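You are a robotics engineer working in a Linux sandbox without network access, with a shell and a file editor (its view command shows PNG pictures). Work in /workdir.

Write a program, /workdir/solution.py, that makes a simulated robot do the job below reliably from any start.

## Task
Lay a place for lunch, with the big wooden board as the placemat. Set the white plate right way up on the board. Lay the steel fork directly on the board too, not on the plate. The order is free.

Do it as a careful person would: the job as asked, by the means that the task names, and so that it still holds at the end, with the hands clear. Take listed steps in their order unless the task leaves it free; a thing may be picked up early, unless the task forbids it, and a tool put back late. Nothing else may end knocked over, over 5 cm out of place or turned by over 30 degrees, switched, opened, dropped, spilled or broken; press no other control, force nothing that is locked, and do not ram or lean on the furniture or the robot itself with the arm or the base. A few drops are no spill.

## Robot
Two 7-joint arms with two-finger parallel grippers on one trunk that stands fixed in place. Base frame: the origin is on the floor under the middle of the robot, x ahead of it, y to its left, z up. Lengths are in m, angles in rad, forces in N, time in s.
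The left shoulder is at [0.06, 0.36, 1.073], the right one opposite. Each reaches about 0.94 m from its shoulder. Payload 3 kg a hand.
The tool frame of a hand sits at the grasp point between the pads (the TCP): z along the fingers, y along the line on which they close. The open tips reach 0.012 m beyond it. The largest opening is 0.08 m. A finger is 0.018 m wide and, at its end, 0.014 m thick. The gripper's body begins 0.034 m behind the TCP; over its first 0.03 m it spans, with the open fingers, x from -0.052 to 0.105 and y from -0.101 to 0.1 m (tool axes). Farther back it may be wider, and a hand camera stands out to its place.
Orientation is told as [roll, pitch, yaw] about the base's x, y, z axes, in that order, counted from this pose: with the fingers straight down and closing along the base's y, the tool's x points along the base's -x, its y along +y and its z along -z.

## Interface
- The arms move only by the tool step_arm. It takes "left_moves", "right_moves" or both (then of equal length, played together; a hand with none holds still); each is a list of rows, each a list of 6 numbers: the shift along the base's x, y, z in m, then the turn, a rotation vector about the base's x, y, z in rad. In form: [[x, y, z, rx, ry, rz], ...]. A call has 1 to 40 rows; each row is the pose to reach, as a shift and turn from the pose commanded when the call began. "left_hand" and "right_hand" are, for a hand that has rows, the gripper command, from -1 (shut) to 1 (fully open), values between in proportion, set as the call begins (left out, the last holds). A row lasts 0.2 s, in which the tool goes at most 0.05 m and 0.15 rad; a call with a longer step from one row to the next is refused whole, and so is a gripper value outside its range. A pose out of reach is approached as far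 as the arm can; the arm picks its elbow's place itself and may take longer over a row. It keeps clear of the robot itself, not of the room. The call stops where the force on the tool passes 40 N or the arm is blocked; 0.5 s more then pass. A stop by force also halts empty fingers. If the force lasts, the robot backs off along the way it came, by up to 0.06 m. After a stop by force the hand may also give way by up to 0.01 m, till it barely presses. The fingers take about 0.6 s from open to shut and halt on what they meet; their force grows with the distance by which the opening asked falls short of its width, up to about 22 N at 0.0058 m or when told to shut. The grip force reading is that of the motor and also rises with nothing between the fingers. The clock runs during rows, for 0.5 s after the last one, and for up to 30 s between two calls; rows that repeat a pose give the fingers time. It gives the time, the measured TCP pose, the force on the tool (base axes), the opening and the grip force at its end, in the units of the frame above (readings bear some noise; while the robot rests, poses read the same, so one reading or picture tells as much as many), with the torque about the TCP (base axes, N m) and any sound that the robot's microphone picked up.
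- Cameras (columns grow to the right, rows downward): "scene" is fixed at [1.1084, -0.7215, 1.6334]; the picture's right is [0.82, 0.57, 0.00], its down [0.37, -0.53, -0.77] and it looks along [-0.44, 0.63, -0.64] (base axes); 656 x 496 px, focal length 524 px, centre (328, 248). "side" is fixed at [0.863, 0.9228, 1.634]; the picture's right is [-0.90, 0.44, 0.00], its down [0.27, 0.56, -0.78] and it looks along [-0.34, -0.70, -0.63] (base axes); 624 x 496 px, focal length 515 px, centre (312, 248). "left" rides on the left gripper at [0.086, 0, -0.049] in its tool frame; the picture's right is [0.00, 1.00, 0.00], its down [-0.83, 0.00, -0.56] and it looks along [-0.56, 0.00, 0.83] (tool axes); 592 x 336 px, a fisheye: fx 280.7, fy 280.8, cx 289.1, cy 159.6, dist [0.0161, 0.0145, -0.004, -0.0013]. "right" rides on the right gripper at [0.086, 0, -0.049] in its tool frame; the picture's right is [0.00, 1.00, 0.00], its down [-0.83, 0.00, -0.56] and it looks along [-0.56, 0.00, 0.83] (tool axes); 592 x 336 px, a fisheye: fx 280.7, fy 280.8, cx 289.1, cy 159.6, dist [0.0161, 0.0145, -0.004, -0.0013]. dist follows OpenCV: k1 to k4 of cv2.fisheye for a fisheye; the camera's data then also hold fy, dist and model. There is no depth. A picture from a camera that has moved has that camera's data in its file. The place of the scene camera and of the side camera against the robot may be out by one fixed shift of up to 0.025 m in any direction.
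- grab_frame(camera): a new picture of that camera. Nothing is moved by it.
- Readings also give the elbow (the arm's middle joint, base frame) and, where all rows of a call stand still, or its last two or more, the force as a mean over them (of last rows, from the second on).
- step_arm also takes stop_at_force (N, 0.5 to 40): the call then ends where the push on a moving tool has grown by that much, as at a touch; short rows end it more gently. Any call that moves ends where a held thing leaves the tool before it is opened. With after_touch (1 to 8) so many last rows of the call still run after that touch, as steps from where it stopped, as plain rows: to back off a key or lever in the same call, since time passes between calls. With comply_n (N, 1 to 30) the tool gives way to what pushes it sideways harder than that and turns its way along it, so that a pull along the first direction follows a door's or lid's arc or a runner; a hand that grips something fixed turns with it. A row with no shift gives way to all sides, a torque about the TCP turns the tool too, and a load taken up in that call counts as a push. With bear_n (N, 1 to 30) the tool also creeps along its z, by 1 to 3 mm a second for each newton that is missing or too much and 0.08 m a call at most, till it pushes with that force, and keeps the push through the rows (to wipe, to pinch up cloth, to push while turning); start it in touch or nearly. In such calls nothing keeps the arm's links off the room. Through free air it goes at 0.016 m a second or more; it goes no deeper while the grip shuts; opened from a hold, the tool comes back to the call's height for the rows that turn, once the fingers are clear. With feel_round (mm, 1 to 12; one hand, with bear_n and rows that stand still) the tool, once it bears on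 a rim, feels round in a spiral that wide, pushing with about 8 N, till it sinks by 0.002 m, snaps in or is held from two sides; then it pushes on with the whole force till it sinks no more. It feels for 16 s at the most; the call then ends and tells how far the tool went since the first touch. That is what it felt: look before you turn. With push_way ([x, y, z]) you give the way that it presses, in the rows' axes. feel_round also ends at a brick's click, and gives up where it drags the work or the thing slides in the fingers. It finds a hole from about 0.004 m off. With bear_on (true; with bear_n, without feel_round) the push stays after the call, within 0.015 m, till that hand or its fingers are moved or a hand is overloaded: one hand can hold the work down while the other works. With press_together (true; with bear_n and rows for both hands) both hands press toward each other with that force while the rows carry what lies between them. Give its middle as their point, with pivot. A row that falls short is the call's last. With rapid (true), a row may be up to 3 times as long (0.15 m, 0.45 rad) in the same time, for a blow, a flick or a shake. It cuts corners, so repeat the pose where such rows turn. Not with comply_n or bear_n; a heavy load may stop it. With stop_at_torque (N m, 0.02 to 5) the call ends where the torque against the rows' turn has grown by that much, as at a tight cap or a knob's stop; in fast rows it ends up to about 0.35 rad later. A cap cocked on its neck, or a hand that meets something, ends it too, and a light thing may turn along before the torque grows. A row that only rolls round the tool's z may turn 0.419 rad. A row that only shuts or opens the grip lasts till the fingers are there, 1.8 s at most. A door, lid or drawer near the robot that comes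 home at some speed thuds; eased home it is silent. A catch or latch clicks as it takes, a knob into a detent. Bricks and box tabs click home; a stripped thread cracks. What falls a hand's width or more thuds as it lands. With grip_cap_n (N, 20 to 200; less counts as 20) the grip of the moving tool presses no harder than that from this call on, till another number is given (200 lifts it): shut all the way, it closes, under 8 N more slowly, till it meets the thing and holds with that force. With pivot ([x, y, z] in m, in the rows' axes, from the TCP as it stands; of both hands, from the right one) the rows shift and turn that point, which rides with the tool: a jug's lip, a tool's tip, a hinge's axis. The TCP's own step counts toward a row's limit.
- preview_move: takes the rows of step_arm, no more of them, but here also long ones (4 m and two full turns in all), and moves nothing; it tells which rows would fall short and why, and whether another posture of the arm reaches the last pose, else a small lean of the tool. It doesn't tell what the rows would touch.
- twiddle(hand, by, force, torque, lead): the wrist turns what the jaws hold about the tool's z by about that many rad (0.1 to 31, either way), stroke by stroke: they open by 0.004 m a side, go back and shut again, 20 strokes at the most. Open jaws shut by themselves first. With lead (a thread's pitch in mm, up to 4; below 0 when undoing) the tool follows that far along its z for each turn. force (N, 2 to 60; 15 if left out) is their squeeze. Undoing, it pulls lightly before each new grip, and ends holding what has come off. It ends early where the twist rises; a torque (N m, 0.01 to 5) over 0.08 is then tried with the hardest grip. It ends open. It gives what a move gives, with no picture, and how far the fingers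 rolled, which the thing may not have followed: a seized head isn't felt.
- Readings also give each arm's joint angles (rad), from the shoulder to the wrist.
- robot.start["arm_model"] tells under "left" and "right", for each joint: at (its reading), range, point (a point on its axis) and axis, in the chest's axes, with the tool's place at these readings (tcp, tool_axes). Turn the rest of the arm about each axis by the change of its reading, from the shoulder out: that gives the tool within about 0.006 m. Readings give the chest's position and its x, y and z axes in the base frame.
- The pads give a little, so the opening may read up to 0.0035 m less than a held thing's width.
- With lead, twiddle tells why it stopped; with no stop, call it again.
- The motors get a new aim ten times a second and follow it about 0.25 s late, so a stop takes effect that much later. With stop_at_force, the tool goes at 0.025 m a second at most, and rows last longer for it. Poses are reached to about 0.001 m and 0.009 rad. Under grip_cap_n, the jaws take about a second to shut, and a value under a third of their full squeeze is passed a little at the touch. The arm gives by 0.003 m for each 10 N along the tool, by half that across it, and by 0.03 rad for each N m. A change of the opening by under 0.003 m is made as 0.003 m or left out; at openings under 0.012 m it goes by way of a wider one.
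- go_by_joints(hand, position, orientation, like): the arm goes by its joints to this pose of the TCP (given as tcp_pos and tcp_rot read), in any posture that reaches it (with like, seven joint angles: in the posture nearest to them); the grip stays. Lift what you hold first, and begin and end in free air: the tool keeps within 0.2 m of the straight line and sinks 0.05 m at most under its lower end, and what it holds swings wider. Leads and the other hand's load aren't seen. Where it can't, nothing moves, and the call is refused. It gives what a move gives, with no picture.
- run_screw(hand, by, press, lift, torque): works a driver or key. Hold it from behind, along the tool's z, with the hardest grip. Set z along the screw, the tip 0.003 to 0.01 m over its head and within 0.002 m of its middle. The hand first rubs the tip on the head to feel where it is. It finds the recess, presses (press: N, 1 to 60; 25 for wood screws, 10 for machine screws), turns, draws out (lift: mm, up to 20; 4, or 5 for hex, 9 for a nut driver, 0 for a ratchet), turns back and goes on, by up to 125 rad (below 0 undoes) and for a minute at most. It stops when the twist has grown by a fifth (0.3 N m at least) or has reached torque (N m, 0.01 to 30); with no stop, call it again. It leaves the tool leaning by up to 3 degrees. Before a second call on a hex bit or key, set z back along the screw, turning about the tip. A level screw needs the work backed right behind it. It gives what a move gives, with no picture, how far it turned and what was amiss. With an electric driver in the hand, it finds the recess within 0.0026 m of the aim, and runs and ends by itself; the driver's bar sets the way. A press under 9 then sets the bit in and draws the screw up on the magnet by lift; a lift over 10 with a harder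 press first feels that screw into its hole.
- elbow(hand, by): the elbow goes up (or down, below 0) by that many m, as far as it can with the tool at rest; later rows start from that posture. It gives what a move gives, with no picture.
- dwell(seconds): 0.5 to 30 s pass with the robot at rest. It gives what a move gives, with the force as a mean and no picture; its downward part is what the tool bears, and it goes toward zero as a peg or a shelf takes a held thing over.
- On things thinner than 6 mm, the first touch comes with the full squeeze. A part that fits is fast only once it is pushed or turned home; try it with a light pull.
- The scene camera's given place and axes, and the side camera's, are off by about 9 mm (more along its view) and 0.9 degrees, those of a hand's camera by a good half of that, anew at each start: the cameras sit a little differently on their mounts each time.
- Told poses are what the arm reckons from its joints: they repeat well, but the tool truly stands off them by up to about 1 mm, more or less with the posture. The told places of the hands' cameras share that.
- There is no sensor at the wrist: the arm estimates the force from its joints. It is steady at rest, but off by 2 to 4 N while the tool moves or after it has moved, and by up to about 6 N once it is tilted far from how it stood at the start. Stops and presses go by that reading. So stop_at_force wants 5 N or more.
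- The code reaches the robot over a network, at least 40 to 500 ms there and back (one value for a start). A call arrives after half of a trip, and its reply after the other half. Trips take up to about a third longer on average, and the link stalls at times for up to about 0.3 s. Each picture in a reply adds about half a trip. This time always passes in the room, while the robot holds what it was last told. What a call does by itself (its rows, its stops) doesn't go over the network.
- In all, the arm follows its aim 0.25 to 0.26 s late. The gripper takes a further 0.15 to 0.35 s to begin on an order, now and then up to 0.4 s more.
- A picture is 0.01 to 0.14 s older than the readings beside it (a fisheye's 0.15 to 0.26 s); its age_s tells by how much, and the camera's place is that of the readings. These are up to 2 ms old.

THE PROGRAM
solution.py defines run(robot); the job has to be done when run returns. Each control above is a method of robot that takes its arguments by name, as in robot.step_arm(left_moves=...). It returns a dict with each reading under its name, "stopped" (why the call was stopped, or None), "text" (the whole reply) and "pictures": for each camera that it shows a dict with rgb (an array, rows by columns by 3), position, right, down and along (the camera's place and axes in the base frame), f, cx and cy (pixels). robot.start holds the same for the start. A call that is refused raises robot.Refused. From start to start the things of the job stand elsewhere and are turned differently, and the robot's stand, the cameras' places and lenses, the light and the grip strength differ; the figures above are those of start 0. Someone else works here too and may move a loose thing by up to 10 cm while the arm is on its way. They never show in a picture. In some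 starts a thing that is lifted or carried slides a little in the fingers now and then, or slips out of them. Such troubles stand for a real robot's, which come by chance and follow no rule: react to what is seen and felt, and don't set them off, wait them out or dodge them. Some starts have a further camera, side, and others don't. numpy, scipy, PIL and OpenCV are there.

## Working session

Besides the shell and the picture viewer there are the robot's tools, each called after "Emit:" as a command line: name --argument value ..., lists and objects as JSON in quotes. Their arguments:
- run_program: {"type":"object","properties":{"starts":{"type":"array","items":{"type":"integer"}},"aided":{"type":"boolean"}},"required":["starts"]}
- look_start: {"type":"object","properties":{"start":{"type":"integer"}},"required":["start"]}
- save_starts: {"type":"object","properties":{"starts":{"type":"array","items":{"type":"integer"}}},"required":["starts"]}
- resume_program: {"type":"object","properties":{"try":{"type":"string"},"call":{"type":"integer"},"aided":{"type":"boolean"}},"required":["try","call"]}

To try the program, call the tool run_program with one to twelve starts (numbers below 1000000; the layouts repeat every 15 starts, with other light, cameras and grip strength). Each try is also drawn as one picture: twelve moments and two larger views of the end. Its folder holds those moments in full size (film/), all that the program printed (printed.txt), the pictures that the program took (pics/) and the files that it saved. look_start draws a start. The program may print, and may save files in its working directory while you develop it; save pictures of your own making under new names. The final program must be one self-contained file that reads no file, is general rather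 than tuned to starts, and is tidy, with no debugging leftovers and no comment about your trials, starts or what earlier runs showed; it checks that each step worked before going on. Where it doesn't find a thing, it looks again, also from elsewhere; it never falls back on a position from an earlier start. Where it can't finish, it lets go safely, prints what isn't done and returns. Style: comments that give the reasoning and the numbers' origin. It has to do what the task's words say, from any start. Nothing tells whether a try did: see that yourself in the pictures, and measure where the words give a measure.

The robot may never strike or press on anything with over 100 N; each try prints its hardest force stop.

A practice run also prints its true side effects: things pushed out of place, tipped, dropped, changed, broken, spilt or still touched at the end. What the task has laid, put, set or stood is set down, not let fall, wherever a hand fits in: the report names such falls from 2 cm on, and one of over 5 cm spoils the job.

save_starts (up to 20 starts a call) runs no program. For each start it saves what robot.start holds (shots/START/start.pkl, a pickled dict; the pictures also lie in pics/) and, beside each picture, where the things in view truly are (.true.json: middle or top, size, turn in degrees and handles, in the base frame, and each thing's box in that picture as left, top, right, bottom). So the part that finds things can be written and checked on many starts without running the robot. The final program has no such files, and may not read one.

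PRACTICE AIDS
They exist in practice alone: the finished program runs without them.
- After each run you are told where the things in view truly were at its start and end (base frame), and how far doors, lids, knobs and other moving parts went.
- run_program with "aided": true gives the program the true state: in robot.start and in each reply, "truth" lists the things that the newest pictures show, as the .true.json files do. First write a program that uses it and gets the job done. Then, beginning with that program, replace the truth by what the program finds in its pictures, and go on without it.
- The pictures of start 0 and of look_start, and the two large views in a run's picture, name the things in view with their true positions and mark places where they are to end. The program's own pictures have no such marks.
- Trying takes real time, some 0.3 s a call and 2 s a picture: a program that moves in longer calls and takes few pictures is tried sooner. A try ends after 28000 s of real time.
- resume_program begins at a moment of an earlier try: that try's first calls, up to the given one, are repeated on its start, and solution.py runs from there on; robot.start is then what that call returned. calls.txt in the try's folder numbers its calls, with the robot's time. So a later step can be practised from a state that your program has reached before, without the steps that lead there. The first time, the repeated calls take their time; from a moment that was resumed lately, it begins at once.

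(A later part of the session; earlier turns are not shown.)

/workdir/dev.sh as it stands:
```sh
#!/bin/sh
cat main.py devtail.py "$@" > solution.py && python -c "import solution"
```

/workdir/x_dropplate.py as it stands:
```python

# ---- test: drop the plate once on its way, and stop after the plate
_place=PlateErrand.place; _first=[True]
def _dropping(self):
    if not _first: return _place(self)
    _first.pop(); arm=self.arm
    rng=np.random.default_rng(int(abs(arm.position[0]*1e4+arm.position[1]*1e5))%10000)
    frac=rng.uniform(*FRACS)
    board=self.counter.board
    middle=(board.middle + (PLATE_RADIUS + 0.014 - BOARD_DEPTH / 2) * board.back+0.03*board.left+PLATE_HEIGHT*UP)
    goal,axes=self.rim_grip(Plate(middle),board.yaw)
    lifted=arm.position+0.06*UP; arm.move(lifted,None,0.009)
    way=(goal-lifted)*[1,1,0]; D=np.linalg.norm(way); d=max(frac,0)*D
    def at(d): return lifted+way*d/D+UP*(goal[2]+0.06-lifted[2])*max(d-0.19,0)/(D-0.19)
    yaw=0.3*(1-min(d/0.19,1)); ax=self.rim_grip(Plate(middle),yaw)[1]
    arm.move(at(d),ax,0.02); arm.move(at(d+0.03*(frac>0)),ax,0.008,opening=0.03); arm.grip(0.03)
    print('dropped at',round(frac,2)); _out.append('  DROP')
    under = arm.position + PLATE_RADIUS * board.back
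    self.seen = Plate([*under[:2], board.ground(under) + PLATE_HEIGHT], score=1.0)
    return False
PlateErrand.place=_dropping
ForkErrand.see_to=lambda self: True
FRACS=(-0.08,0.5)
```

```bash
cd /workdir && sed -n 760,1180p main.py
```

```text
        return z

    def refine(self, arm):
        """Add the newest picture to the calibration, which then suits the arm's present posture."""
        for earlier in arm.views[:3]:
            arm.matches += match_speckles(arm.views[-1], earlier, self.z, 0.006)
        fit_mount(arm.matches, arm.mount, self.z)

    def set_height(self, z):
        self.z = z
        for arm in self.arms:
            fit_mount(arm.matches, arm.mount, z)

    def feel_height(self):
        """Pictures leave the counter's height open by some 5 mm, as a camera that sits low on its
        mount sees the same as one over a high counter. A light touch on the board settles it."""
        arm = self.left if self.board.middle[1] > 0 else self.right
        tcp = self.board.middle + arm.side * 0.12 * self.board.left - 0.02 * self.board.back + FINGER_TIP * UP
        self.take_turn(arm)
        arm.move(tcp + 0.08 * UP, FINGERS_DOWN, opening=0.02)
        if arm.move(tcp + 0.025 * UP) and arm.touch_down(tcp[2], 0.014, (9, 12)):
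            self.set_height(arm.position[2] - FINGER_TIP - BOARD_THICK)
        arm.rise(self.z + 0.13)

    def survey(self):
        """Calibrate both cameras, and measure the counter and the board."""
        self.set_height(np.mean([self.calibrate(arm) for arm in self.arms]))
        views = self.find_board(self.left.views + self.right.views)
        self.feel_height()
        self.find_board(views)
        self.front = spot_counter_front(views, self.z)

    def find_board(self, views):
        """Measure the board in these pictures and as many new ones as it takes; return them all."""
        for lookout in LOOKOUTS:
            # It takes pictures from several sides to tell the board from the cupboards under it.
            if len(views) >= 6:
                board = spot_board(views, self.z)
                if board.score > 0.9:
                    self.board = board
                    return views
            for arm in self.arms:
                self.take_turn(arm)
                views = views + [self.look_out(arm, lookout)]
        raise Trouble("the board was not found")

    def board_moved(self, view):
        """Whether 30 square cm of the counter round the board's place show wood. The first 2 cm
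        are left out, as the board's sides hide them."""
        step = 0.005
        points = grid(self.board.middle, 0.25, 0.35, step)
        rgb, seen = view.sample(points)
        around = (np.abs(self.board.inset(points) + 0.05) < 0.03) & (points[..., 0] > self.front + 0.02)
        return (seen & around & (woodness(rgb) > 0.7)).sum() * step ** 2 > 0.003

    def has_room(self, points):
        """Whether these points lie 3 mm before the board and the counter, or over them. Heights get
        the benefit of 3 mm of doubt, since a hand that comes down near its limit feels its way."""
        over_something = (points[:, 0] > self.front - 0.003) | (self.board.inset(points) > -0.003)
        return not np.any(over_something & (points[:, 2] < self.board.ground(points) - 0.003))


# ---------------------------------------------------------------- the errands

class Errand:
    """Getting one thing onto the board. `seen` is the newest estimate of where it is. A subclass
    tells how it is spotted, inspected, picked, placed and released, and when it is in place."""
    ATTEMPTS = 10

    def __init__(self, counter):
        self.counter, self.laid = counter, False
        self.seen = max((self.spot(arm.views[2], counter.board) for arm in counter.arms),
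                        key=lambda thing: thing.score)
        self.arm = counter.left if counter.board.local(self.seen.middle)[1] > 0 else counter.right

    def arm_for(self, guess):
        """What lies to one side of the board goes to the arm on that side."""
        aside = self.counter.board.local(guess.middle)[1]
        return self.arm if abs(aside) < BOARD_LENGTH / 2 else self.counter.arms[int(aside < 0)]

    def find(self):
        """Look closely where the thing should be, and else at whatever a search turns up."""
        views = self.counter.search(self.arm, self.seen.middle)
        guesses = itertools.chain([self.seen], (self.spot(view, self.counter.board) for view in views))
        if not any(guess.score > 0.25 and self.inspect(guess) for guess in guesses):
            raise Trouble(f"the {self.name} was not found")

    def check(self):
        """Whether a new picture shows the thing in place, on the board as that lies now."""
        self.find()
        if self.counter.board_moved(self.arm.views[-1]):
            self.counter.find_board([])
            self.find()
        return self.in_place()

    def let_go(self):
        """Set down, where it is, whatever the hand still holds."""
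        self.arm.rest()
        if self.arm.holds:
            self.arm.move([*self.arm.position[:2], self.counter.z], step=0.0035, stop_at_force=7)
            self.release()

    def see_to(self):
        """Lay the thing till it is in place; tell whether it is. One that fell there is laid anew."""
        try:
            for _ in range(self.ATTEMPTS):
                if self.check() and self.laid:
                    return True
                self.laid = self.pick() and self.place()
                self.let_go()
                self.arm.rise(self.counter.z + self.clear_height)
            return self.check()
        except (Trouble, self.arm.robot.Refused) as trouble:
            print(f"Trouble: {trouble}")
            self.let_go()
            return False


class PlateErrand(Errand):
    name, spot = "plate", staticmethod(spot_plate)
    clear_height = 0.22  # the hand lies on its side and has to turn upright over the bowl
    # The lip rises at 28 degrees; fingers at that slope lie flat on it and keep the plate level.
    SLOPE, OPENING = np.radians(28), 0.04
    # With the fingers nearly level, the wrist has room to work only when rolled aside like this.
    POSTURE = [0.0, 0.0, 0.2, 2.3, -1.75, 0.45, 0.45]
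    # The corners of the open fingertips, and the front of the gripper's body, in the tool's axes.
    HAND = np.vstack([finger_tips(OPENING), *itertools.product(
        np.linspace(*BODY_X, 4), np.linspace(-BODY_Y, BODY_Y, 21), [BODY_Z])])

    def inspect(self, guess):
        """Look down at the plate from close by; tell whether it was found there."""
        arm = self.arm_for(guess)
        self.counter.take_turn(arm)
        view = arm.look_at(guess.middle, 0.26, -arm.side * 1.2)
        ring = spot_plate(view, self.counter.board)
        plate = measure_plate(view, ring)
        if ring.score < 0.25 or plate.score < 0.75:
            return False
        self.seen, self.arm = plate, arm
        return True

    def in_place(self):
        """Level, its rim at the height of an upright plate's, and all of it over the board."""
        plate, board = self.seen, self.counter.board
        return (board.inset(plate.middle) > PLATE_RADIUS - 0.005 and np.linalg.norm(plate.lean) < 0.09
                and abs(plate.middle[2] - PLATE_HEIGHT - board.middle[2]) < 0.008)

    def rim_grip(self, plate, yaw):
        """The tool's pose for pinching the rim from heading `yaw`. It goes in by 11 mm, so that the tips
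        stay within the 25 mm by which the plate overhangs a bowl. The camera is on the outer side."""
        lean = (self.SLOPE - np.pi / 2) * heading(yaw + np.pi / 2)
        level = hand_axes(yaw - self.arm.side * np.pi / 2, lean)
        rim = -PLATE_RADIUS * heading(yaw) - 0.001 * UP
        return plate.middle + plate.axes @ (rim + 0.011 * level[:, 2]), plate.axes @ level

    def draw_to_edge(self, hand):
        """A plate that lies flat leaves the lower finger no room, unless it overhangs an edge. The
        hand turns its wide sides to the front and the back, away from what stands beside the plate."""
        distance = next(distance for distance in itertools.count(0.0, 0.003)
                        if self.counter.has_room(hand - distance * heading(0)))
        well = self.seen.middle + self.seen.axes @ [-0.02, 0.0, -PLATE_DEPTH]
        shift = -(distance + 0.008) * heading(0)
        self.arm.draw(well, self.arm.side * np.pi / 2, shift)
        self.seen = Plate(self.seen.middle + shift, score=1.0)

    def pick(self):
        arm, views = self.arm, self.arm.views[-1:]
        # Pointing a little outwards of the arm's line keeps the wrist from lining up with the forearm.
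        x, y = self.seen.middle[:2] * [1, arm.side] - SHOULDER
        yaw = arm.side * np.clip(np.arctan2(y, x) + 0.3, 0.0, 0.5)
        grip, axes = self.rim_grip(self.seen, yaw)
        if not self.counter.has_room(grip + self.HAND @ axes.T):
            self.draw_to_edge(grip + self.HAND @ axes.T)
            return False
        # A swing may sink by 0.05, and the gripper's body hangs 0.07 under the TCP.
        arm.swing(grip - 0.07 * axes[:, 2] + 0.15 * UP, axes, self.POSTURE)
        # Two looks on the way down sharpen the estimate, and show that the plate is still there.
        for height in (0.11, 0.055):
            arm.move(grip - 0.045 * axes[:, 2] + height * UP, axes, opening=self.OPENING)
            views.append(arm.look())
            self.counter.refine(arm)
            self.seen = fit_plate(views, self.seen)
            if min(self.seen.score, fit_plate(views[-1:], self.seen).score) < 0.7:
                return False
        grip, axes = self.rim_grip(self.seen, yaw)
        before = grip - 0.045 * axes[:, 2]
        if arm.move(before, axes, 0.015, stop_at_force=10) and arm.move(grip, axes, 0.01, stop_at_force=8):
            arm.grip(0.0)
            # Anything wider than twice the rim is not the rim lying flat between the pads.
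            if arm.holds and arm.opening < 0.008:
                return True
            arm.grip(self.OPENING)
        arm.move(before, axes, 0.015)
        return False

    def place(self):
        """The gripper's body hangs lower than the plate, so it has to stay before the board: the
        rim comes 14 mm inside the front edge, and 0.03 off the middle to leave the fork more room."""
        arm, board = self.arm, self.counter.board
        middle = (board.middle + (PLATE_RADIUS + 0.014 - BOARD_DEPTH / 2) * board.back
                  + arm.side * 0.03 * board.left + PLATE_HEIGHT * UP)
        goal, axes = self.rim_grip(Plate(middle), board.yaw)
        # The plate sags by up to 0.03 at its far side. It stays high till it is off the bowl, 0.19 on.
        lifted = np.r_[arm.position[:2], max(arm.position[2], goal[2]) + 0.06]
        across = (goal - lifted) * [1, 1, 0]
        clear = lifted + across * 0.19 / max(np.linalg.norm(across), 0.19)
        for position, way, step in ((lifted, arm.axes, 0.009), (clear, axes, 0.02),
                                    (goal + 0.06 * UP, axes, 0.02), (goal + 0.033 * UP, axes, 0.012)):
            if not (arm.move(position, way, step) and arm.holds):
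                under = arm.position + PLATE_RADIUS * board.back
                self.seen = Plate([*under[:2], board.ground(under) + PLATE_HEIGHT], score=1.0)
                return False
        # The lower fingertip touches first, 11 mm before a level plate would; its far side has sagged
        # onto the board by then.
        landed = arm.touch_down(goal[2] + 0.011) and arm.holds
        self.release()
        self.seen = Plate(middle, score=1.0)
        return landed

    def release(self):
        """Open by 12 mm while moving half as far, so that the lower finger stays put; then back out."""
        arm = self.arm
        arm.move(arm.position + 0.006 * arm.side * arm.axes[:, 1], step=0.002, opening=0.016)
        arm.grip(0.016)
        arm.move(arm.position - 0.06 * unit(arm.axes[:, 2] * [1, 1, 0]), step=0.008)


class ForkErrand(Errand):
    name, spot = "fork", staticmethod(spot_fork)
    clear_height = 0.13  # over the timer and the bowl
    BALANCE = -0.027  # where the handle is arched, near the centre of mass
    # Where along the fork it may be gripped, and with what opening: narrow ones fit beside a step.
    HOLDS = [*itertools.product((BALANCE, -0.008, -0.045, 0.012, -0.07), (0.036, 0.022)), (0.068, 0.044)]

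    def __init__(self, counter, plate):
        super().__init__(counter)
        self.plate, self.held_at, self.misses = plate, None, 0

    def from_plate(self, points):
        return np.linalg.norm((points - self.plate.seen.middle)[..., :2], axis=-1) - PLATE_RADIUS

    def find(self):
        """A fork that fell may lie on its side or against the board's edge, where its outline doesn't
        fit. It still shows as a streak that the survey's pictures lack, and is nudged flat."""
        counter = self.counter
        for _ in range(4):
            if self.seen.score > 0.25 and self.inspect(self.seen):
                return
            counter.take_turn(self.arm)
            views = [counter.look_out(self.arm, lookout) for lookout in LOOKOUTS[:3]]
            points = ground_grid(self.seen.middle, counter.board)
            open_ground = (points[..., 0] > counter.front + 0.02) & (self.from_plate(points) > 0.015)
            streak = spot_new_streak(self.arm.views[:3], views, points, open_ground)
            if streak.score < 0.2:
                break
            if self.inspect(streak):
                return
            self.nudge(streak)
        super().find()

    def nudge(self, fork):
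        """Slide it towards open ground, on the board or beside it. It also goes sideways and a
        little back, since a fork that stands on its side tips over one way only."""
        arm, board = self.arm, self.counter.board
        aside = BOARD_LENGTH / 2 + (-0.08 if board.inset(fork.middle) > 0.02 else 0.1)
        open_ground = board.middle + 0.03 * board.back + arm.side * aside * board.left
        way = unit((open_ground - fork.middle) * [1, 1, 0])
        across = heading(fork.yaw + np.pi / 2)
        across = across * np.sign(way @ across)
        shifts = 0.03 * (way + across), -0.012 * across
        arm.draw(fork.at(0, 0, FORK_HIGH[3]), fork.yaw + np.pi / 2, *shifts)
        self.seen, self.misses = Fork(fork.middle + sum(shifts), fork.yaw, 1.0), 0

    def inspect(self, guess):
        """Look along the fork from close by, following it if it isn't where it was expected."""
        arm = self.arm_for(guess)
        for _ in range(2):
            self.counter.take_turn(arm)
            fork = spot_fork(arm.look_at(guess.middle, 0.23, guess.yaw), self.counter.board)
            if fork.score > 0.4:
                self.seen, self.arm = fork, arm
                return True
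            if fork.score < 0.25 or np.linalg.norm(fork.middle - guess.middle) > 0.15:
                break
            guess = fork
        return False

    def in_place(self):
        """All of it on the board, and clear of the plate."""
        line = self.seen.at(FORK_ALONG)
        return all(np.minimum(self.counter.board.inset(line), self.from_plate(line)) > FORK_HALF + 0.004)

    def free_holds(self):
        """The holds that leave both fingers room, by 2 mm all round, to come down to the fork."""
        fork, ground = self.seen, self.counter.board.ground
        for along, opening in self.HOLDS:
            x, y, _ = finger_tips(opening).T
            tips = fork.at(along + x + 0.002 * np.sign(x), y + 0.002 * np.sign(y))
            if ground(tips).max() < ground(fork.at(along)) + 0.002 and self.from_plate(tips).min() > 0:
                yield along, opening

    def grips(self):
        """Ways to grip the fork as (along it, opening, the tool's axes) that keep the gripper's body
        over the timer. Upright ones near the balance come first."""
        arm, fork, grips = self.arm, self.seen, []
        timer = spot_timer(arm.views, fork.middle, self.counter.z)
        for (along, opening), flip, roll, pitch in itertools.product(
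                self.free_holds(), (0, np.pi), (0, -0.11, 0.11, -0.2, 0.2), (0, -0.25, 0.25, -0.45, 0.45)):
            twist = arm.unwrap(fork.yaw + flip)
            axes = hand_axes(twist, roll * heading(fork.yaw) + pitch * heading(fork.yaw + np.pi / 2))
            x, y, z = ((timer - fork.at(along, 0, FINGER_TIP + 0.002)) @ axes).T
            under_body = (x > BODY_X[0] - 0.004) & (x < BODY_X[1] + 0.004) & (np.abs(y) < BODY_Y + 0.004)
            if np.all(z[under_body] > BODY_Z + 0.002) and np.isclose(twist, arm.nearest_twist(twist)):
                # Rolled fingers end higher, so they count the more, the farther from the arch's top.
                cost = (20 * abs(along - self.BALANCE) + 20 * abs(opening - 0.036) + 0.1 * flip
                        + 2 * abs(pitch) + abs(roll) * (6 + 150 * abs(along + 0.008)))
                grips.append((cost, along, opening, axes))
        return [grip[1:] for grip in sorted(grips, key=lambda grip: grip[0])]

    def reachable_grip(self):
        """The best of the first sixty grips that the arm can come down to, or None."""
        for along, opening, axes in self.grips()[:60]:
            if all(self.arm.reaches(self.seen.at(along, 0, height), axes) for height in (0.06, FINGER_TIP)):
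                return along, opening, axes
        return None

    def still_there(self):
        """Whether a look from over the fork shows it where it should be; if so, measure it anew."""
        fork = fit_fork(self.arm.look(), self.seen, 9, 0.06, whole=False)
        if fork.score > 0.35:
            self.seen = fork
        return fork.score > 0.35

    def pick(self):
        arm, board = self.arm, self.counter.board
        self.counter.refine(arm)
        grip = self.reachable_grip() if self.misses < 3 else None
        if grip is None:
            # It lies too far off, too close beside something, or so that the grip keeps missing it.
            self.nudge(self.seen)
            return False
        along, opening, axes = grip
        self.misses += 1
        # Across the board's edge, it is the level of the part to be gripped that counts.
        self.seen.middle[2] = board.ground(self.seen.at(along))
        arm.move(self.seen.at(along, 0, 0.11), axes, opening=opening)
        arm.move(self.seen.at(along, 0, 0.05), axes)
        if not self.still_there():
            return False
        spot = self.seen.at(along)
        tips = finger_tips(opening) @ axes.T
        # The middle between the tips is aimed at the fork, and their lowest corner will touch.
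        tcp = spot - tips.mean(0)
        tcp[2] = board.ground(spot) - tips[:, 2].min()
        arm.move(tcp + 0.02 * UP, axes, 0.012)
        if not arm.touch_down(tcp[2]):
            return False
        # Backing off keeps the tips from scraping; rolled fingers rise by themselves as they shut.
        arm.move(arm.position + (0.0003 if abs(axes[2, 1]) > 0.05 else 0.0013) * UP)
        if not self.still_there() or abs((self.seen.at(along) - spot) @ axes[:, 1]) > opening / 2 - 0.005:
            return False
        arm.grip(0.0)
        if not arm.holds:
            arm.grip(opening)
            return False
        self.held_at, self.misses = along, 0
        return True

    def place(self):
        """It goes midway between the plate and the board's end, its tines away from the diner."""
        arm, board = self.arm, self.counter.board
        plate_aside = arm.side * board.local(self.plate.seen.middle)[1] if self.plate.in_place() else 0.0
        aside = (plate_aside + PLATE_RADIUS + BOARD_LENGTH / 2) / 2
        goal = Fork(board.middle + arm.side * aside * board.left, board.yaw, 1.0)
        # The hand keeps its pitch against the fork, so that the fork comes down level, but not its roll.
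        turned = turn((goal.yaw - self.seen.yaw) * UP)
        axes = turned @ arm.axes
        axes = turn(np.cross(axes[:, 1], unit(axes[:, 1] * [1, 1, 0]))) @ axes
        height = arm.position[2] - board.ground(self.seen.at(self.held_at))
        tcp = goal.at(self.held_at) + turned @ (arm.position - self.seen.at(self.held_at))
        tcp[2] = board.middle[2] + height
        # Lifted just over the timer, it is turned on the way to a point that has counter all round it.
        lifted = np.r_[arm.position[:2], self.counter.z + height + TIMER_HEIGHT + 0.008]
        halfway = (lifted + tcp) / 2
        halfway = np.r_[(halfway - min(board.local(halfway)[0], 0) * board.back)[:2], lifted[2]]
        for position, way, step in ((lifted, arm.axes, 0.013), (halfway, axes, 0.03),
                                    (tcp + 0.035 * UP, axes, 0.03), (tcp + 0.015 * UP, axes, 0.01)):
            if not (arm.move(position, way, step) and arm.holds):
                yaw = np.arctan2(arm.axes[1, 1], arm.axes[0, 1]) - np.pi / 2
                self.seen = Fork([*arm.position[:2], board.ground(arm.position)], yaw, 1.0)
                return False
        landed = arm.touch_down(tcp[2]) and arm.holds
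        self.release()
        self.seen = goal
        return landed

    def release(self):
        """Opening by 18 mm only keeps the fingers off the plate."""
        opening = self.arm.opening + 0.018
        self.arm.move(self.arm.position + 0.002 * UP, opening=opening)
        self.arm.grip(opening)


def run(robot):
    counter = Counter(robot)
    done = {"plate": False, "fork": False}
    try:
        counter.survey()
    except (Trouble, robot.Refused) as trouble:
        print(f"Trouble: {trouble}")
    else:
        # The plate goes first, as its hand needs more room. The second round only looks, unless
        # something has been disturbed meanwhile.
        plate = PlateErrand(counter)
        for errand in (plate, ForkErrand(counter, plate)) * 2:
            done[errand.name] = errand.see_to()
    for arm in counter.arms:
        counter.park(arm)
    for name, laid in done.items():
        print(f"The {name} lies on the board." if laid else f"Not done: the {name} is not laid on the board.")
```

```bash
cd /workdir && ./dev.sh x_dropplate.py && tail -5 solution.py
```

```text
    self.seen = Plate([*under[:2], board.ground(under) + PLATE_HEIGHT], score=1.0)
    return False
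PlateErrand.place=_dropping
ForkErrand.see_to=lambda self: True
FRACS=(-0.08,0.5)
```

Emit:
run_program --starts '[201,203,205,207,209,211,213,215]'

```text
start 201: the program ran to its end; ended at 279 s after 180 calls; force stops 0; side effects: big board was pushed out of place; picture: runs/021_start201/film.png
truly, at the start (base frame, m): side plate middle [0.77, 0.35, 0.982], turned 180.0 degrees; large chopping board middle [0.72, -0.085, 0.919], turned -90.0 degrees; fork middle [0.829, -0.563, 0.921], turned 0.0 degrees; cereal bowl middle [0.77, 0.35, 0.944], turned 180.0 degrees
truly, at the end (base frame, m): side plate middle [0.692, -0.054, 0.938], turned 150.0 degrees; large chopping board middle [0.72, -0.136, 0.919], turned -92.0 degrees; fork middle [0.829, -0.563, 0.921], turned 0.0 degrees; cereal bowl middle [0.767, 0.395, 0.944], turned -168.0 degrees
truly, parts that move: toaster browning dial turns from 0 (shut) to 250 (open) degrees: 100 at the start, 100 to 100 on the way, 100 at the end; toaster cancel button slides from 0 (shut) to 2 (open) mm: -0 at the start, -0 to -0 on the way, -0 at the end; toaster lever slides from 0 (shut) to 76 (open) mm: -0 at the start, -0 to -0 on the way, -0 at the end; dial turns from 0 (shut) to 355 (open) degrees: 0 at the start, 0 to 0 on the way, 0 at the end; shallow drawer slides from 0 (shut) to 370 (open) mm: 0 at the start, 0 to 0 on the way, 0 at the end; kettle switch turns from 0 (shut) to 14 (open) degrees: 0 at the start, 0 to 0 on the way, 0 at the end
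dropped at 0.22
The plate lies on the board.
The fork lies on the board.

start 203: the program ran to its end; ended at 156 s after 87 calls; force stops 0; side effects: none; picture: runs/021_start203/film.png
truly, at the start (base frame, m): side plate middle [0.77, 0.4, 0.982], turned -180.0 degrees; large chopping board middle [0.72, -0.035, 0.919], turned -90.0 degrees; fork middle [0.84, -0.374, 0.921], turned -125.0 degrees; dial middle [0.95, -0.4, 0.958], turned to 0.0 degrees (shut 0.0, open 355.0)
truly, at the end (base frame, m): side plate middle [0.692, -0.004, 0.938], turned 159.0 degrees; large chopping board middle [0.72, -0.035, 0.919], turned -90.0 degrees; fork middle [0.84, -0.374, 0.921], turned -125.0 degrees; cereal bowl middle [0.778, 0.401, 0.944], turned 179.0 degrees
truly, parts that move: dial turns from 0 (shut) to 355 (open) degrees: 0 at the start, 0 to 0 on the way, 0 at the end; toaster browning dial turns from 0 (shut) to 250 (open) degrees: 100 at the start, 100 to 100 on the way, 100 at the end; toaster cancel button slides from 0 (shut) to 2 (open) mm: -0 at the start, -0 to -0 on the way, -0 at the end; toaster lever slides from 0 (shut) to 76 (open) mm: -0 at the start, -0 to -0 on the way, -0 at the end; shallow drawer slides from 0 (shut) to 370 (open) mm: 0 at the start, 0 to 0 on the way, 0 at the end
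dropped at 0.02
The plate lies on the board.
The fork lies on the board.

start 205: the program ran to its end; ended at 218 s after 125 calls; force stops 0; side effects: cereal bowl was pushed out of place; picture: runs/021_start205/film.png
truly, at the start (base frame, m): side plate middle [0.77, 0.4, 0.982], turned -180.0 degrees; large chopping board middle [0.72, -0.035, 0.919], turned -90.0 degrees; fork middle [0.776, -0.392, 0.921], turned -1.0 degrees; cereal bowl middle [0.77, 0.4, 0.944], turned -180.0 degrees
truly, at the end (base frame, m): side plate middle [0.691, -0.004, 0.938], turned 148.0 degrees; large chopping board middle [0.72, -0.035, 0.919], turned -90.0 degrees; fork middle [0.776, -0.392, 0.921], turned -1.0 degrees; cereal bowl middle [0.776, 0.461, 0.944], turned 152.0 degrees
truly, parts that move: toaster browning dial turns from 0 (shut) to 250 (open) degrees: 100 at the start, 100 to 100 on the way, 100 at the end; toaster cancel button slides from 0 (shut) to 2 (open) mm: -0 at the start, -0 to -0 on the way, -0 at the end; toaster lever slides from 0 (shut) to 76 (open) mm: -0 at the start, -0 to -0 on the way, -0 at the end; dial turns from 0 (shut) to 355 (open) degrees: 0 at the start, 0 to 0 on the way, 0 at the end; shallow drawer slides from 0 (shut) to 370 (open) mm: 0 at the start, 0 to 0 on the way, 0 at the end; kettle switch turns from 0 (shut) to 14 (open) degrees: 0 at the start, 0 to 0 on the way, 0 at the end
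dropped at 0.16
The plate lies on the board.
The fork lies on the board.

start 207: the program ran to its end; ended at 258 s after 132 calls; force stops 0; side effects: none; picture: runs/021_start207/film.png
truly, at the start (base frame, m): side plate middle [0.77, 0.35, 0.982], turned -180.0 degrees; large chopping board middle [0.72, -0.085, 0.919], turned -90.0 degrees; fork middle [0.779, -0.52, 0.921], turned -114.0 degrees
truly, at the end (base frame, m): side plate middle [0.683, -0.059, 0.938], turned 132.0 degrees; large chopping board middle [0.72, -0.086, 0.919], turned -90.0 degrees; fork middle [0.779, -0.52, 0.921], turned -114.0 degrees; cereal bowl middle [0.769, 0.396, 0.944], turned 176.0 degrees
truly, parts that move: toaster browning dial turns from 0 (shut) to 250 (open) degrees: 100 at the start, 100 to 100 on the way, 100 at the end; toaster cancel button slides from 0 (shut) to 2 (open) mm: -0 at the start, -0 to -0 on the way, -0 at the end; toaster lever slides from 0 (shut) to 76 (open) mm: -0 at the start, -0 to -0 on the way, -0 at the end; dial turns from 0 (shut) to 355 (open) degrees: 0 at the start, 0 to 0 on the way, 0 at the end; shallow drawer slides from 0 (shut) to 370 (open) mm: 0 at the start, 0 to 0 on the way, 0 at the end; kettle switch turns from 0 (shut) to 14 (open) degrees: 0 at the start, 0 to 0 on the way, 0 at the end
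dropped at 0.18
The plate lies on the board.
The fork lies on the board.

start 209: the program ran to its end; ended at 376 s after 237 calls; force stops 0; side effects: none; picture: runs/021_start209/film.png
truly, at the start (base frame, m): side plate middle [0.82, 0.35, 0.982], turned 180.0 degrees; large chopping board middle [0.77, -0.085, 0.919], turned -90.0 degrees; fork middle [0.706, -0.427, 0.921], turned 85.0 degrees; cereal bowl middle [0.82, 0.35, 0.944], turned 180.0 degrees
truly, at the end (base frame, m): side plate middle [0.741, -0.057, 0.938], turned 174.0 degrees; large chopping board middle [0.77, -0.086, 0.919], turned -90.0 degrees; fork middle [0.706, -0.427, 0.921], turned 85.0 degrees; cereal bowl middle [0.827, 0.384, 0.944], turned 173.0 degrees
truly, parts that move: toaster browning dial turns from 0 (shut) to 250 (open) degrees: 100 at the start, 100 to 100 on the way, 100 at the end; toaster cancel button slides from 0 (shut) to 2 (open) mm: -0 at the start, -0 to -0 on the way, -0 at the end; dial turns from 0 (shut) to 355 (open) degrees: 0 at the start, 0 to 0 on the way, 0 at the end; shallow drawer slides from 0 (shut) to 370 (open) mm: 0 at the start, 0 to 0 on the way, 0 at the end; kettle switch turns from 0 (shut) to 14 (open) degrees: 0 at the start, 0 to 0 on the way, 0 at the end
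dropped at 0.11
Trouble: the plate was not found
The plate lies on the board.
The fork lies on the board.

start 211: the program ran to its end; ended at 204 s after 124 calls; force stops 0; side effects: none; picture: runs/021_start211/film.png
truly, at the start (base frame, m): side plate middle [0.72, 0.3, 0.982], turned -180.0 degrees; large chopping board middle [0.67, -0.135, 0.919], turned -90.0 degrees; fork middle [0.774, -0.525, 0.921], turned -64.0 degrees; cereal bowl middle [0.72, 0.3, 0.944], turned -180.0 degrees
truly, at the end (base frame, m): side plate middle [0.639, -0.104, 0.938], turned 169.0 degrees; large chopping board middle [0.67, -0.135, 0.919], turned -90.0 degrees; fork middle [0.774, -0.525, 0.921], turned -64.0 degrees; cereal bowl middle [0.72, 0.304, 0.944], turned -179.0 degrees
truly, parts that move: toaster browning dial turns from 0 (shut) to 250 (open) degrees: 100 at the start, 100 to 100 on the way, 100 at the end; toaster cancel button slides from 0 (shut) to 2 (open) mm: -0 at the start, -0 to -0 on the way, -0 at the end; toaster lever slides from 0 (shut) to 76 (open) mm: -0 at the start, -0 to -0 on the way, -0 at the end; dial turns from 0 (shut) to 355 (open) degrees: 0 at the start, 0 to 0 on the way, 0 at the end; shallow drawer slides from 0 (shut) to 370 (open) mm: 0 at the start, 0 to 0 on the way, 0 at the end; kettle switch turns from 0 (shut) to 14 (open) degrees: 0 at the start, 0 to 0 on the way, 0 at the end
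dropped at 0.26
The plate lies on the board.
The fork lies on the board.

start 213: the program ran to its end; ended at 144 s after 87 calls; force stops 0; side effects: none; picture: runs/021_start213/film.png
truly, at the start (base frame, m): side plate middle [0.77, 0.35, 0.982], turned 180.0 degrees; large chopping board middle [0.72, -0.085, 0.919], turned -90.0 degrees; fork middle [0.688, -0.533, 0.921], turned 61.0 degrees; cereal bowl middle [0.77, 0.35, 0.944], turned 180.0 degrees
truly, at the end (base frame, m): side plate middle [0.69, -0.053, 0.938], turned 168.0 degrees; large chopping board middle [0.72, -0.085, 0.919], turned -90.0 degrees; fork middle [0.688, -0.533, 0.921], turned 61.0 degrees; cereal bowl middle [0.77, 0.35, 0.944], turned 180.0 degrees
truly, parts that move: toaster browning dial turns from 0 (shut) to 250 (open) degrees: 100 at the start, 100 to 100 on the way, 100 at the end; toaster cancel button slides from 0 (shut) to 2 (open) mm: -0 at the start, -0 to -0 on the way, -0 at the end; toaster lever slides from 0 (shut) to 76 (open) mm: -0 at the start, -0 to -0 on the way, -0 at the end; dial turns from 0 (shut) to 355 (open) degrees: 0 at the start, 0 to 0 on the way, 0 at the end; shallow drawer slides from 0 (shut) to 370 (open) mm: 0 at the start, 0 to 0 on the way, 0 at the end; kettle switch turns from 0 (shut) to 14 (open) degrees: 0 at the start, 0 to 0 on the way, 0 at the end
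dropped at 0.37
The plate lies on the board.
The fork lies on the board.

start 215: the program ran to its end; ended at 170 s after 98 calls; force stops 0; side effects: none; picture: runs/021_start215/film.png
truly, at the start (base frame, m): side plate middle [0.72, 0.4, 0.982], turned 180.0 degrees; large chopping board middle [0.67, -0.035, 0.919], turned -90.0 degrees; fork middle [0.65, -0.467, 0.921], turned 138.0 degrees; cereal bowl middle [0.72, 0.4, 0.944], turned 180.0 degrees
truly, at the end (base frame, m): side plate middle [0.64, -0.006, 0.938], turned 157.0 degrees; large chopping board middle [0.67, -0.035, 0.919], turned -90.0 degrees; fork middle [0.65, -0.467, 0.921], turned 138.0 degrees; cereal bowl middle [0.72, 0.402, 0.944], turned -180.0 degrees
truly, parts that move: toaster browning dial turns from 0 (shut) to 250 (open) degrees: 100 at the start, 100 to 100 on the way, 100 at the end; shallow drawer slides from 0 (shut) to 370 (open) mm: 0 at the start, 0 to 0 on the way, 0 at the end; kettle switch turns from 0 (shut) to 14 (open) degrees: 0 at the start, 0 to 0 on the way, 0 at the end; kettle lid turns from 0 (shut) to 82 (open) degrees: -0 at the start, -0 to -0 on the way, -0 at the end; toaster cancel button slides from 0 (shut) to 2 (open) mm: -0 at the start, -0 to -0 on the way, -0 at the end; toaster lever slides from 0 (shut) to 76 (open) mm: -0 at the start, -0 to -0 on the way, -0 at the end; dial turns from 0 (shut) to 355 (open) degrees: 0 at the start, 0 to 0 on the way, 0 at the end
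dropped at 0.35
The plate lies on the board.
The fork lies on the board.
```

View /workdir/runs/021_start201/film.png

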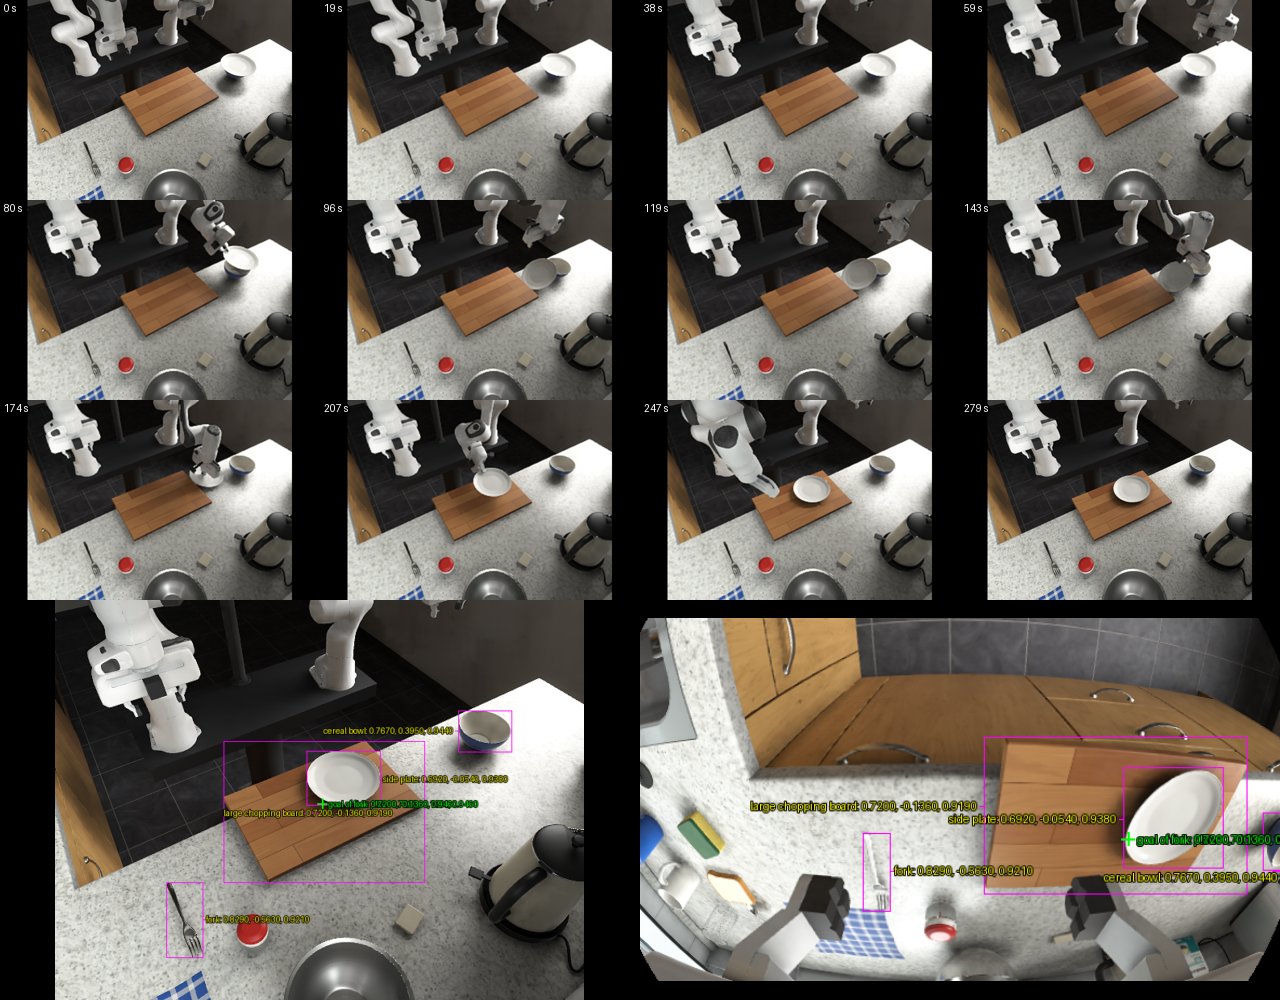

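```bash
cd /workdir && cat brief.py && cat devtail.py && ls runs/021_start201 runs/021_start201/pics | head -80
```

```text
import sys,re
t=open(sys.argv[1]+'/out.txt').read().split('\n')
start=sys.argv[2] if len(sys.argv)>2 else 'DROP'
n=int(sys.argv[3]) if len(sys.argv)>3 else 60
k=next(i for i,l in enumerate(t) if start in l); out=[]
for l in t[k:]:
    if 'picture' in l or 'fit_mount' in l or '_board' in l or 'lay_' in l or 'in_place_' in l or 'preview' in l or 'board_moved -> False' in l: continue
    m=re.match(r'(\d+) t=\d+ (\w)\w+ (\[.*?\]) (\[.*?\]) w=(\S+) F=(\[.*?\]).*G=\S+ ?(.*)',l)
    if m:
        z=float(m[3].split(',')[2][:-1])
        if z>1.05 and not m[7]: continue
        l=f"{m[1]}{m[2]} {m[3]} w={m[5]} F={m[6]} {m[7][:70]}".replace(', ',' ')
    out.append(l[:150])
print('\n'.join(out[:n]))


# ---- development wrapper
import sys, pickle, time, traceback
np.set_printoptions(precision=4, suppress=True, linewidth=170)
_out = []; _pics = []
def _fmt(v):
    if isinstance(v,(Board,Plate,Fork)): return f"{type(v).__name__}({v.middle} {np.round(getattr(v,'yaw',None) if hasattr(v,'yaw') else v.lean,3)} s={v.score:.2f})"
    if isinstance(v,np.ndarray) and v.size>9: return f"array{v.shape}"
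    return str(v)
def _trace(owner,name,extra=None,label=None):
    f=owner[name] if isinstance(owner,dict) else getattr(owner,name)
    def g(*a,**k):
        r=f(*a,**k)
        if not(name=='fit_fork' and k.get('whole',True)) and not(name=='fit_plate' and sys._getframe(1).f_code.co_name=='<genexpr>'): _out.append(f"  {label or name} -> {_fmt(r)} {extra(*a,**k) if extra else ''}")
        return r
    owner.__setitem__(name,g) if isinstance(owner,dict) else setattr(owner,name,g)
for _n in('spot_board','fit_board','spot_plate','measure_plate','fit_plate','spot_fork','fit_fork','spot_timer','spot_counter_front','spot_new_streak'): _trace(globals(),_n)
_trace(globals(),'fit_mount',lambda m,mount,*a:f"{len(m)} pairs {mount}")
for _c in (PlateErrand,ForkErrand):
    for _n in ('pick','place','in_place'): _trace(_c,_n,None,_n+'_'+_c.name)
_trace(Counter,'board_moved'); _trace(Arm,'draw',None,'draw_it')
PlateErrand.spot=staticmethod(spot_plate); ForkErrand.spot=staticmethod(spot_fork)
_trace(Arm,'touch_down',lambda s,z,*a:f"due {z:.4f} at {s.position[2]:.4f}")
class _Spy:
    def __init__(s,r): s.r=r; s.start=r.start; s.Refused=r.Refused; s.last=r.start; s.n=0
    def __getattr__(s,name):
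        def g(**k):
            rep=getattr(s.r,name)(**k); s.n+=1
            if name=='grab_frame':
                c=k['camera']; _pics.append(dict(cam=c,pic=rep['pictures'][c],opening=s.last.get(c+'_grip_width'),truth=rep.get('truth'),n=s.n)); _out.append(f"{s.n} picture {len(_pics)-1} {c}")
            elif name=='preview_move':
                if 'every row' not in rep['text']: _out.append(f"{s.n} preview: {rep['text'][:150]}")
            elif name=='dwell': s.last=rep
            else:
                s.last=rep; h=k.get('hand') or ('left' if 'left_moves' in k else 'right')
                _out.append(f"{s.n} t={rep['clock']:.0f} {h} {rep[h+'_tcp_pos']} {rep[h+'_tcp_rot']} w={rep[h+'_grip_width']} F={rep[h+'_wrist_force']} "+(str(rep[h+'_joint angles']) if name!='step_arm' or abs(rep[h+'_tcp_rot'][0])>0.8 else '')+f" q4={rep[h+'_joint angles'][3]} G={rep[h+'_grasp_force']} "+((rep['stopped'] or '')[:60] if 'as was asked' in (rep['stopped'] or '') else (rep['stopped'] or '')[:400])+(' REACH' if 'out of reach' in rep['text'] else '')+str(rep.get('sound','') or ''))
                if rep['stopped'] and 'as was asked' not in rep['stopped']:
                    _out.append('STOP '+rep['text'].replace('\n','; ')[:900]); s.grab_frame(camera=h); s.grab_frame(camera='scene')
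            return rep
        return g
_run=run
def run(robot):
    try: _run(_Spy(robot))
    except Exception: print(traceback.format_exc()[-900:]); _out.append(traceback.format_exc())
    finally:
        open('out.txt','w').write('\n'.join(_out)+'\n'); pickle.dump(_pics,open('log.pkl','wb'))
runs/021_start201:
calls.txt
film
film.png
log.pkl
out.txt
pics
printed.txt
solution.py

runs/021_start201/pics:
000_left.json
000_left.png
000_right.json
000_right.png
000_scene.json
000_scene.png
000_side.json
000_side.png
004_left.json
004_left.png
009_left.json
009_left.png
015_left.json
015_left.png
021_right.json
021_right.png
026_right.json
026_right.png
032_right.json
032_right.png
047_left.json
047_left.png
052_left.json
052_left.png
055_left.json
055_left.png
072_left.json
072_left.png
077_left.json
077_left.png
081_left.json
081_left.png
086_left.json
086_left.png
091_left.json
091_left.png
095_left.json
095_left.png
101_left.json
101_left.png
107_left.json
107_left.png
111_left.json
111_left.png
116_left.json
116_left.png
129_left.json
129_left.png
143_left.json
143_left.png
147_left.json
147_left.png
150_left.json
150_left.png
170_left.json
170_left.png
174_left.json
174_left.png
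180_right.json
180_right.png
185_left.json
185_left.png
191_right.json
191_right.png
196_left.json
196_left.png
202_right.json
202_right.png
207_left.json
```

```bash
cd /workdir && python brief.py runs/021_start201 DROP 75; echo ======; python brief.py runs/021_start205 DROP 50
```

```text
  DROP
  spot_plate -> Plate([0.7806 0.3675 0.9252] [0. 0.] s=0.15) 
  measure_plate -> Plate([0.7899 0.3585 0.9165] [-0.049  0.011] s=0.89) 
  spot_plate -> Plate([0.8019 0.2583 0.9252] [0. 0.] s=0.39) 
  spot_plate -> Plate([0.77   0.3467 0.9252] [0. 0.] s=0.24) 
  measure_plate -> Plate([0.7739 0.3368 0.9151] [ 0.004 -0.049] s=0.85) 
  spot_plate -> Plate([0.7401 0.3128 1.0052] [0. 0.] s=0.22) 
  spot_plate -> Plate([0.7857 0.2371 0.9372] [0. 0.] s=0.33) 
  spot_plate -> Plate([0.7744 0.3565 0.9252] [0. 0.] s=0.20) 
  measure_plate -> Plate([0.78   0.3445 0.91  ] [ 0.    -0.048] s=0.87) 
  spot_plate -> Plate([0.7554 0.2199 0.9572] [0. 0.] s=0.23) 
  spot_plate -> Plate([0.7906 0.3094 0.9252] [0. 0.] s=0.24) 
  spot_plate -> Plate([0.7258 0.651  0.9932] [0. 0.] s=0.27) 
  spot_plate -> Plate([0.785  0.2685 0.9252] [0. 0.] s=0.39) 
  measure_plate -> Plate([0.7652 0.2966 0.9284] [-0.099 -0.166] s=0.89) 
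97l [0.7482 0.2951 1.0033] w=0.0 F=[-0.4 2.7 -0.1] 
98l [0.748 0.2967 0.9496] w=0.0 F=[-0.2 2.5 2.5] 
99l [0.7481 0.2963 0.9438] w=0.0 F=[0.7 1.9 1.9] stopped in row 4 (left hand): the force on the tool changed 
100l [0.7482 0.2964 0.9434] w=0.0 F=[0.0 2.0 1.8] stopped in row 4 (left hand): the force on the tool changed 
  touch_down -> False due 0.9234 at 0.9434
  draw_it -> None 
  pick_plate -> False 
  spot_plate -> Plate([0.7605 0.1801 0.9252] [0. 0.] s=0.57) 
  measure_plate -> Plate([0.759  0.1895 0.9301] [-0.013  0.001] s=0.96) 
108l [0.7392 0.1892 1.008] w=0.0 F=[0.8 0.4 1.4] 
109l [0.7386 0.1896 0.9532] w=0.0 F=[0.1 -0.3 0.9] 
110l [0.7385 0.1894 0.9286] w=0.0 F=[0.9 0.3 1.5] stopped in row 10 (left hand): the force on the tool changed
  touch_down -> True due 0.9281 at 0.9286
111l [0.6752 0.1901 0.9287] w=0.0 F=[2.0 0.6 6.4] 
  draw_it -> None 
  pick_plate -> False 
  spot_plate -> Plate([0.6991 0.1833 0.9252] [0. 0.] s=0.65) 
  measure_plate -> Plate([0.6954 0.1908 0.9307] [-0.012  0.006] s=0.91) 
  fit_plate -> Plate([0.6951 0.1906 0.9308] [-0.006  0.001] s=0.95) 
  fit_plate -> Plate([0.6949 0.1906 0.9311] [-0.005  0.001] s=1.00) 
122l [0.5656 0.1855 1.0014] w=0.0395 F=[-0.9 -1.0 0.6] 
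  fit_plate -> Plate([0.6951 0.1904 0.9306] [-0.007 -0.001] s=0.96) 
  fit_plate -> Plate([0.6956 0.1897 0.9299] [-0.009 -0.002] s=0.95) 
125l [0.5661 0.1854 0.9452] w=0.0395 F=[-0.7 -1.5 -0.4] 
126l [0.6054 0.1868 0.9246] w=0.0395 F=[-0.7 -0.8 0.5] 
127l [0.6055 0.1868 0.9253] w=0.0042 F=[0.0 -1.8 3.3] 
  pick_plate -> True 
128l [0.6048 0.1868 1.0004] w=0.0042 F=[-0.7 -2.4 -3.6] 
129l [0.6028 -0.0033 1.002] w=0.0042 F=[0.0 -1.2 -3.9] 
130l [0.602 -0.0547 1.0021] w=0.0042 F=[-1.4 -0.9 -3.6] 
131l [0.601 -0.0551 0.9756] w=0.0042 F=[-0.6 -1.9 -4.1] 
132l [0.6018 -0.0552 0.9485] w=0.0038 F=[-0.5 -1.3 -0.7] stopped in row 11 (left hand): the force on the tool changed
  touch_down -> True due 0.9530 at 0.9485
133l [0.604 -0.0551 0.9534] w=0.0157 F=[-0.1 -0.8 1.0] 
134l [0.604 -0.0551 0.9534] w=0.0157 F=[-0.1 -1.0 0.9] 
135l [0.5446 -0.0552 0.9538] w=0.0161 F=[-0.9 -1.1 0.4] 
  place_plate -> True 
  spot_plate -> Plate([ 0.6936 -0.0606  0.9372] [0. 0.] s=0.68) 
  measure_plate -> Plate([ 0.6919 -0.0544  0.9489] [-0.016  0.004] s=1.00) 
  board_moved -> True 
  spot_plate -> Plate([ 0.6941 -0.0605  0.9372] [0. 0.] s=0.69) 
  measure_plate -> Plate([ 0.6919 -0.0542  0.9485] [-0.014  0.003] s=1.00) 
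  spot_plate -> Plate([ 0.694  -0.0604  0.9372] [0. 0.] s=0.68) 
  measure_plate -> Plate([ 0.6919 -0.0542  0.9485] [-0.014  0.005] s=1.00) 

======
  DROP
  spot_plate -> Plate([0.7922 0.3027 0.9254] [0. 0.] s=0.36) 
  measure_plate -> Plate([0.7948 0.3079 0.9371] [0.106 0.037] s=0.69) 
  spot_plate -> Plate([0.8013 0.3082 0.9254] [0. 0.] s=0.55) 
  spot_plate -> Plate([0.7889 0.2838 0.9254] [0. 0.] s=0.33) 
  measure_plate -> Plate([0.7877 0.2988 0.9461] [0.217 0.079] s=0.68) 
  spot_plate -> Plate([0.7839 0.303  0.9334] [0. 0.] s=0.41) 
  spot_plate -> Plate([0.7931 0.2871 0.9254] [0. 0.] s=0.33) 
  measure_plate -> Plate([0.7738 0.2973 0.9529] [0.282 0.007] s=0.84) 
76l [0.754 0.3012 1.0314] w=0.0 F=[-0.3 -0.2 -0.8] 
77l [0.7537 0.3009 0.9768] w=0.0 F=[-1.2 -0.7 -0.4] 
78l [0.7536 0.3013 0.9549] w=0.0 F=[-0.7 -1.4 -1.9] stopped in row 9 (left hand): the force on the tool changed 
  touch_down -> True due 0.9516 at 0.9549
79l [0.6902 0.2996 0.9352] w=0.0 F=[3.7 -2.2 6.9] 
  draw_it -> None 
  pick_plate -> False 
  spot_plate -> Plate([0.7323 0.2881 0.9254] [0. 0.] s=0.60) 
  measure_plate -> Plate([0.7238 0.2912 0.9371] [ 0.107 -0.076] s=1.00) 
87l [0.705 0.2927 1.0129] w=0.0 F=[0.6 -0.9 -1.7] 
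88l [0.7048 0.2936 0.9588] w=0.0 F=[-0.4 -1.0 -0.8] 
89l [0.705 0.2932 0.9359] w=0.0 F=[-0.3 -1.2 -1.6] stopped in row 9 (left hand): the force on the tool changed 
  touch_down -> True due 0.9337 at 0.9359
90l [0.6899 0.2928 0.9343] w=0.0 F=[1.0 -0.2 6.5] 
  draw_it -> None 
  pick_plate -> False 
  spot_plate -> Plate([0.714  0.2895 0.9254] [0. 0.] s=0.59) 
  measure_plate -> Plate([0.7083 0.2914 0.9356] [ 0.09  -0.041] s=1.00) 
  fit_plate -> Plate([0.7082 0.2915 0.936 ] [ 0.094 -0.04 ] s=1.00) 
  fit_plate -> Plate([0.7076 0.2917 0.9367] [ 0.095 -0.035] s=1.00) 
101l [0.5808 0.265 0.9979] w=0.04 F=[2.8 -1.6 -1.8] 
  fit_plate -> Plate([0.7081 0.2915 0.9363] [ 0.096 -0.038] s=1.00) 
  fit_plate -> Plate([0.7075 0.2915 0.9367] [ 0.097 -0.035] s=1.00) 
104l [0.5803 0.2654 0.9441] w=0.04 F=[2.4 -2.9 -2.6] 
105l [0.6206 0.2752 0.9245] w=0.04 F=[0.4 -2.1 -2.7] 
106l [0.6207 0.2749 0.9249] w=0.0044 F=[0.7 -3.3 -1.3] 
  pick_plate -> True 
107l [0.6203 0.2756 1.0018] w=0.0041 F=[1.3 -1.8 -5.8] 
108l [0.6089 0.0852 1.0027] w=0.0041 F=[0.5 0.0 -5.6] 
109l [0.6021 -0.0039 1.0018] w=0.0041 F=[2.3 0.5 -5.4] 
110l [0.6017 -0.004 0.9753] w=0.0041 F=[1.0 -2.1 -6.9] 
111l [0.6023 -0.0039 0.9498] w=0.0041 F=[2.2 -2.5 -3.1] stopped in row 10 (left hand): the force on the tool changed
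  touch_down -> True due 0.9532 at 0.9498
112l [0.6052 -0.0038 0.955] w=0.0163 F=[2.0 -2.1 -3.8] 
113l [0.6052 -0.0039 0.9551] w=0.0163 F=[2.0 -2.1 -3.9] 
114l [0.545 -0.0039 0.9546] w=0.0159 F=[3.4 -2.1 -1.3] 
  place_plate -> True 
  spot_plate -> Plate([ 0.697  -0.0105  0.9374] [0. 0.] s=0.84) 
  measure_plate -> Plate([ 0.6927 -0.0031  0.9487] [-0.013  0.003] s=1.00) 
  spot_plate -> Plate([ 0.6962 -0.0118  0.9374] [0. 0.] s=0.84) 
  measure_plate -> Plate([ 0.6928 -0.0032  0.9488] [-0.013  0.003] s=1.00) 
```

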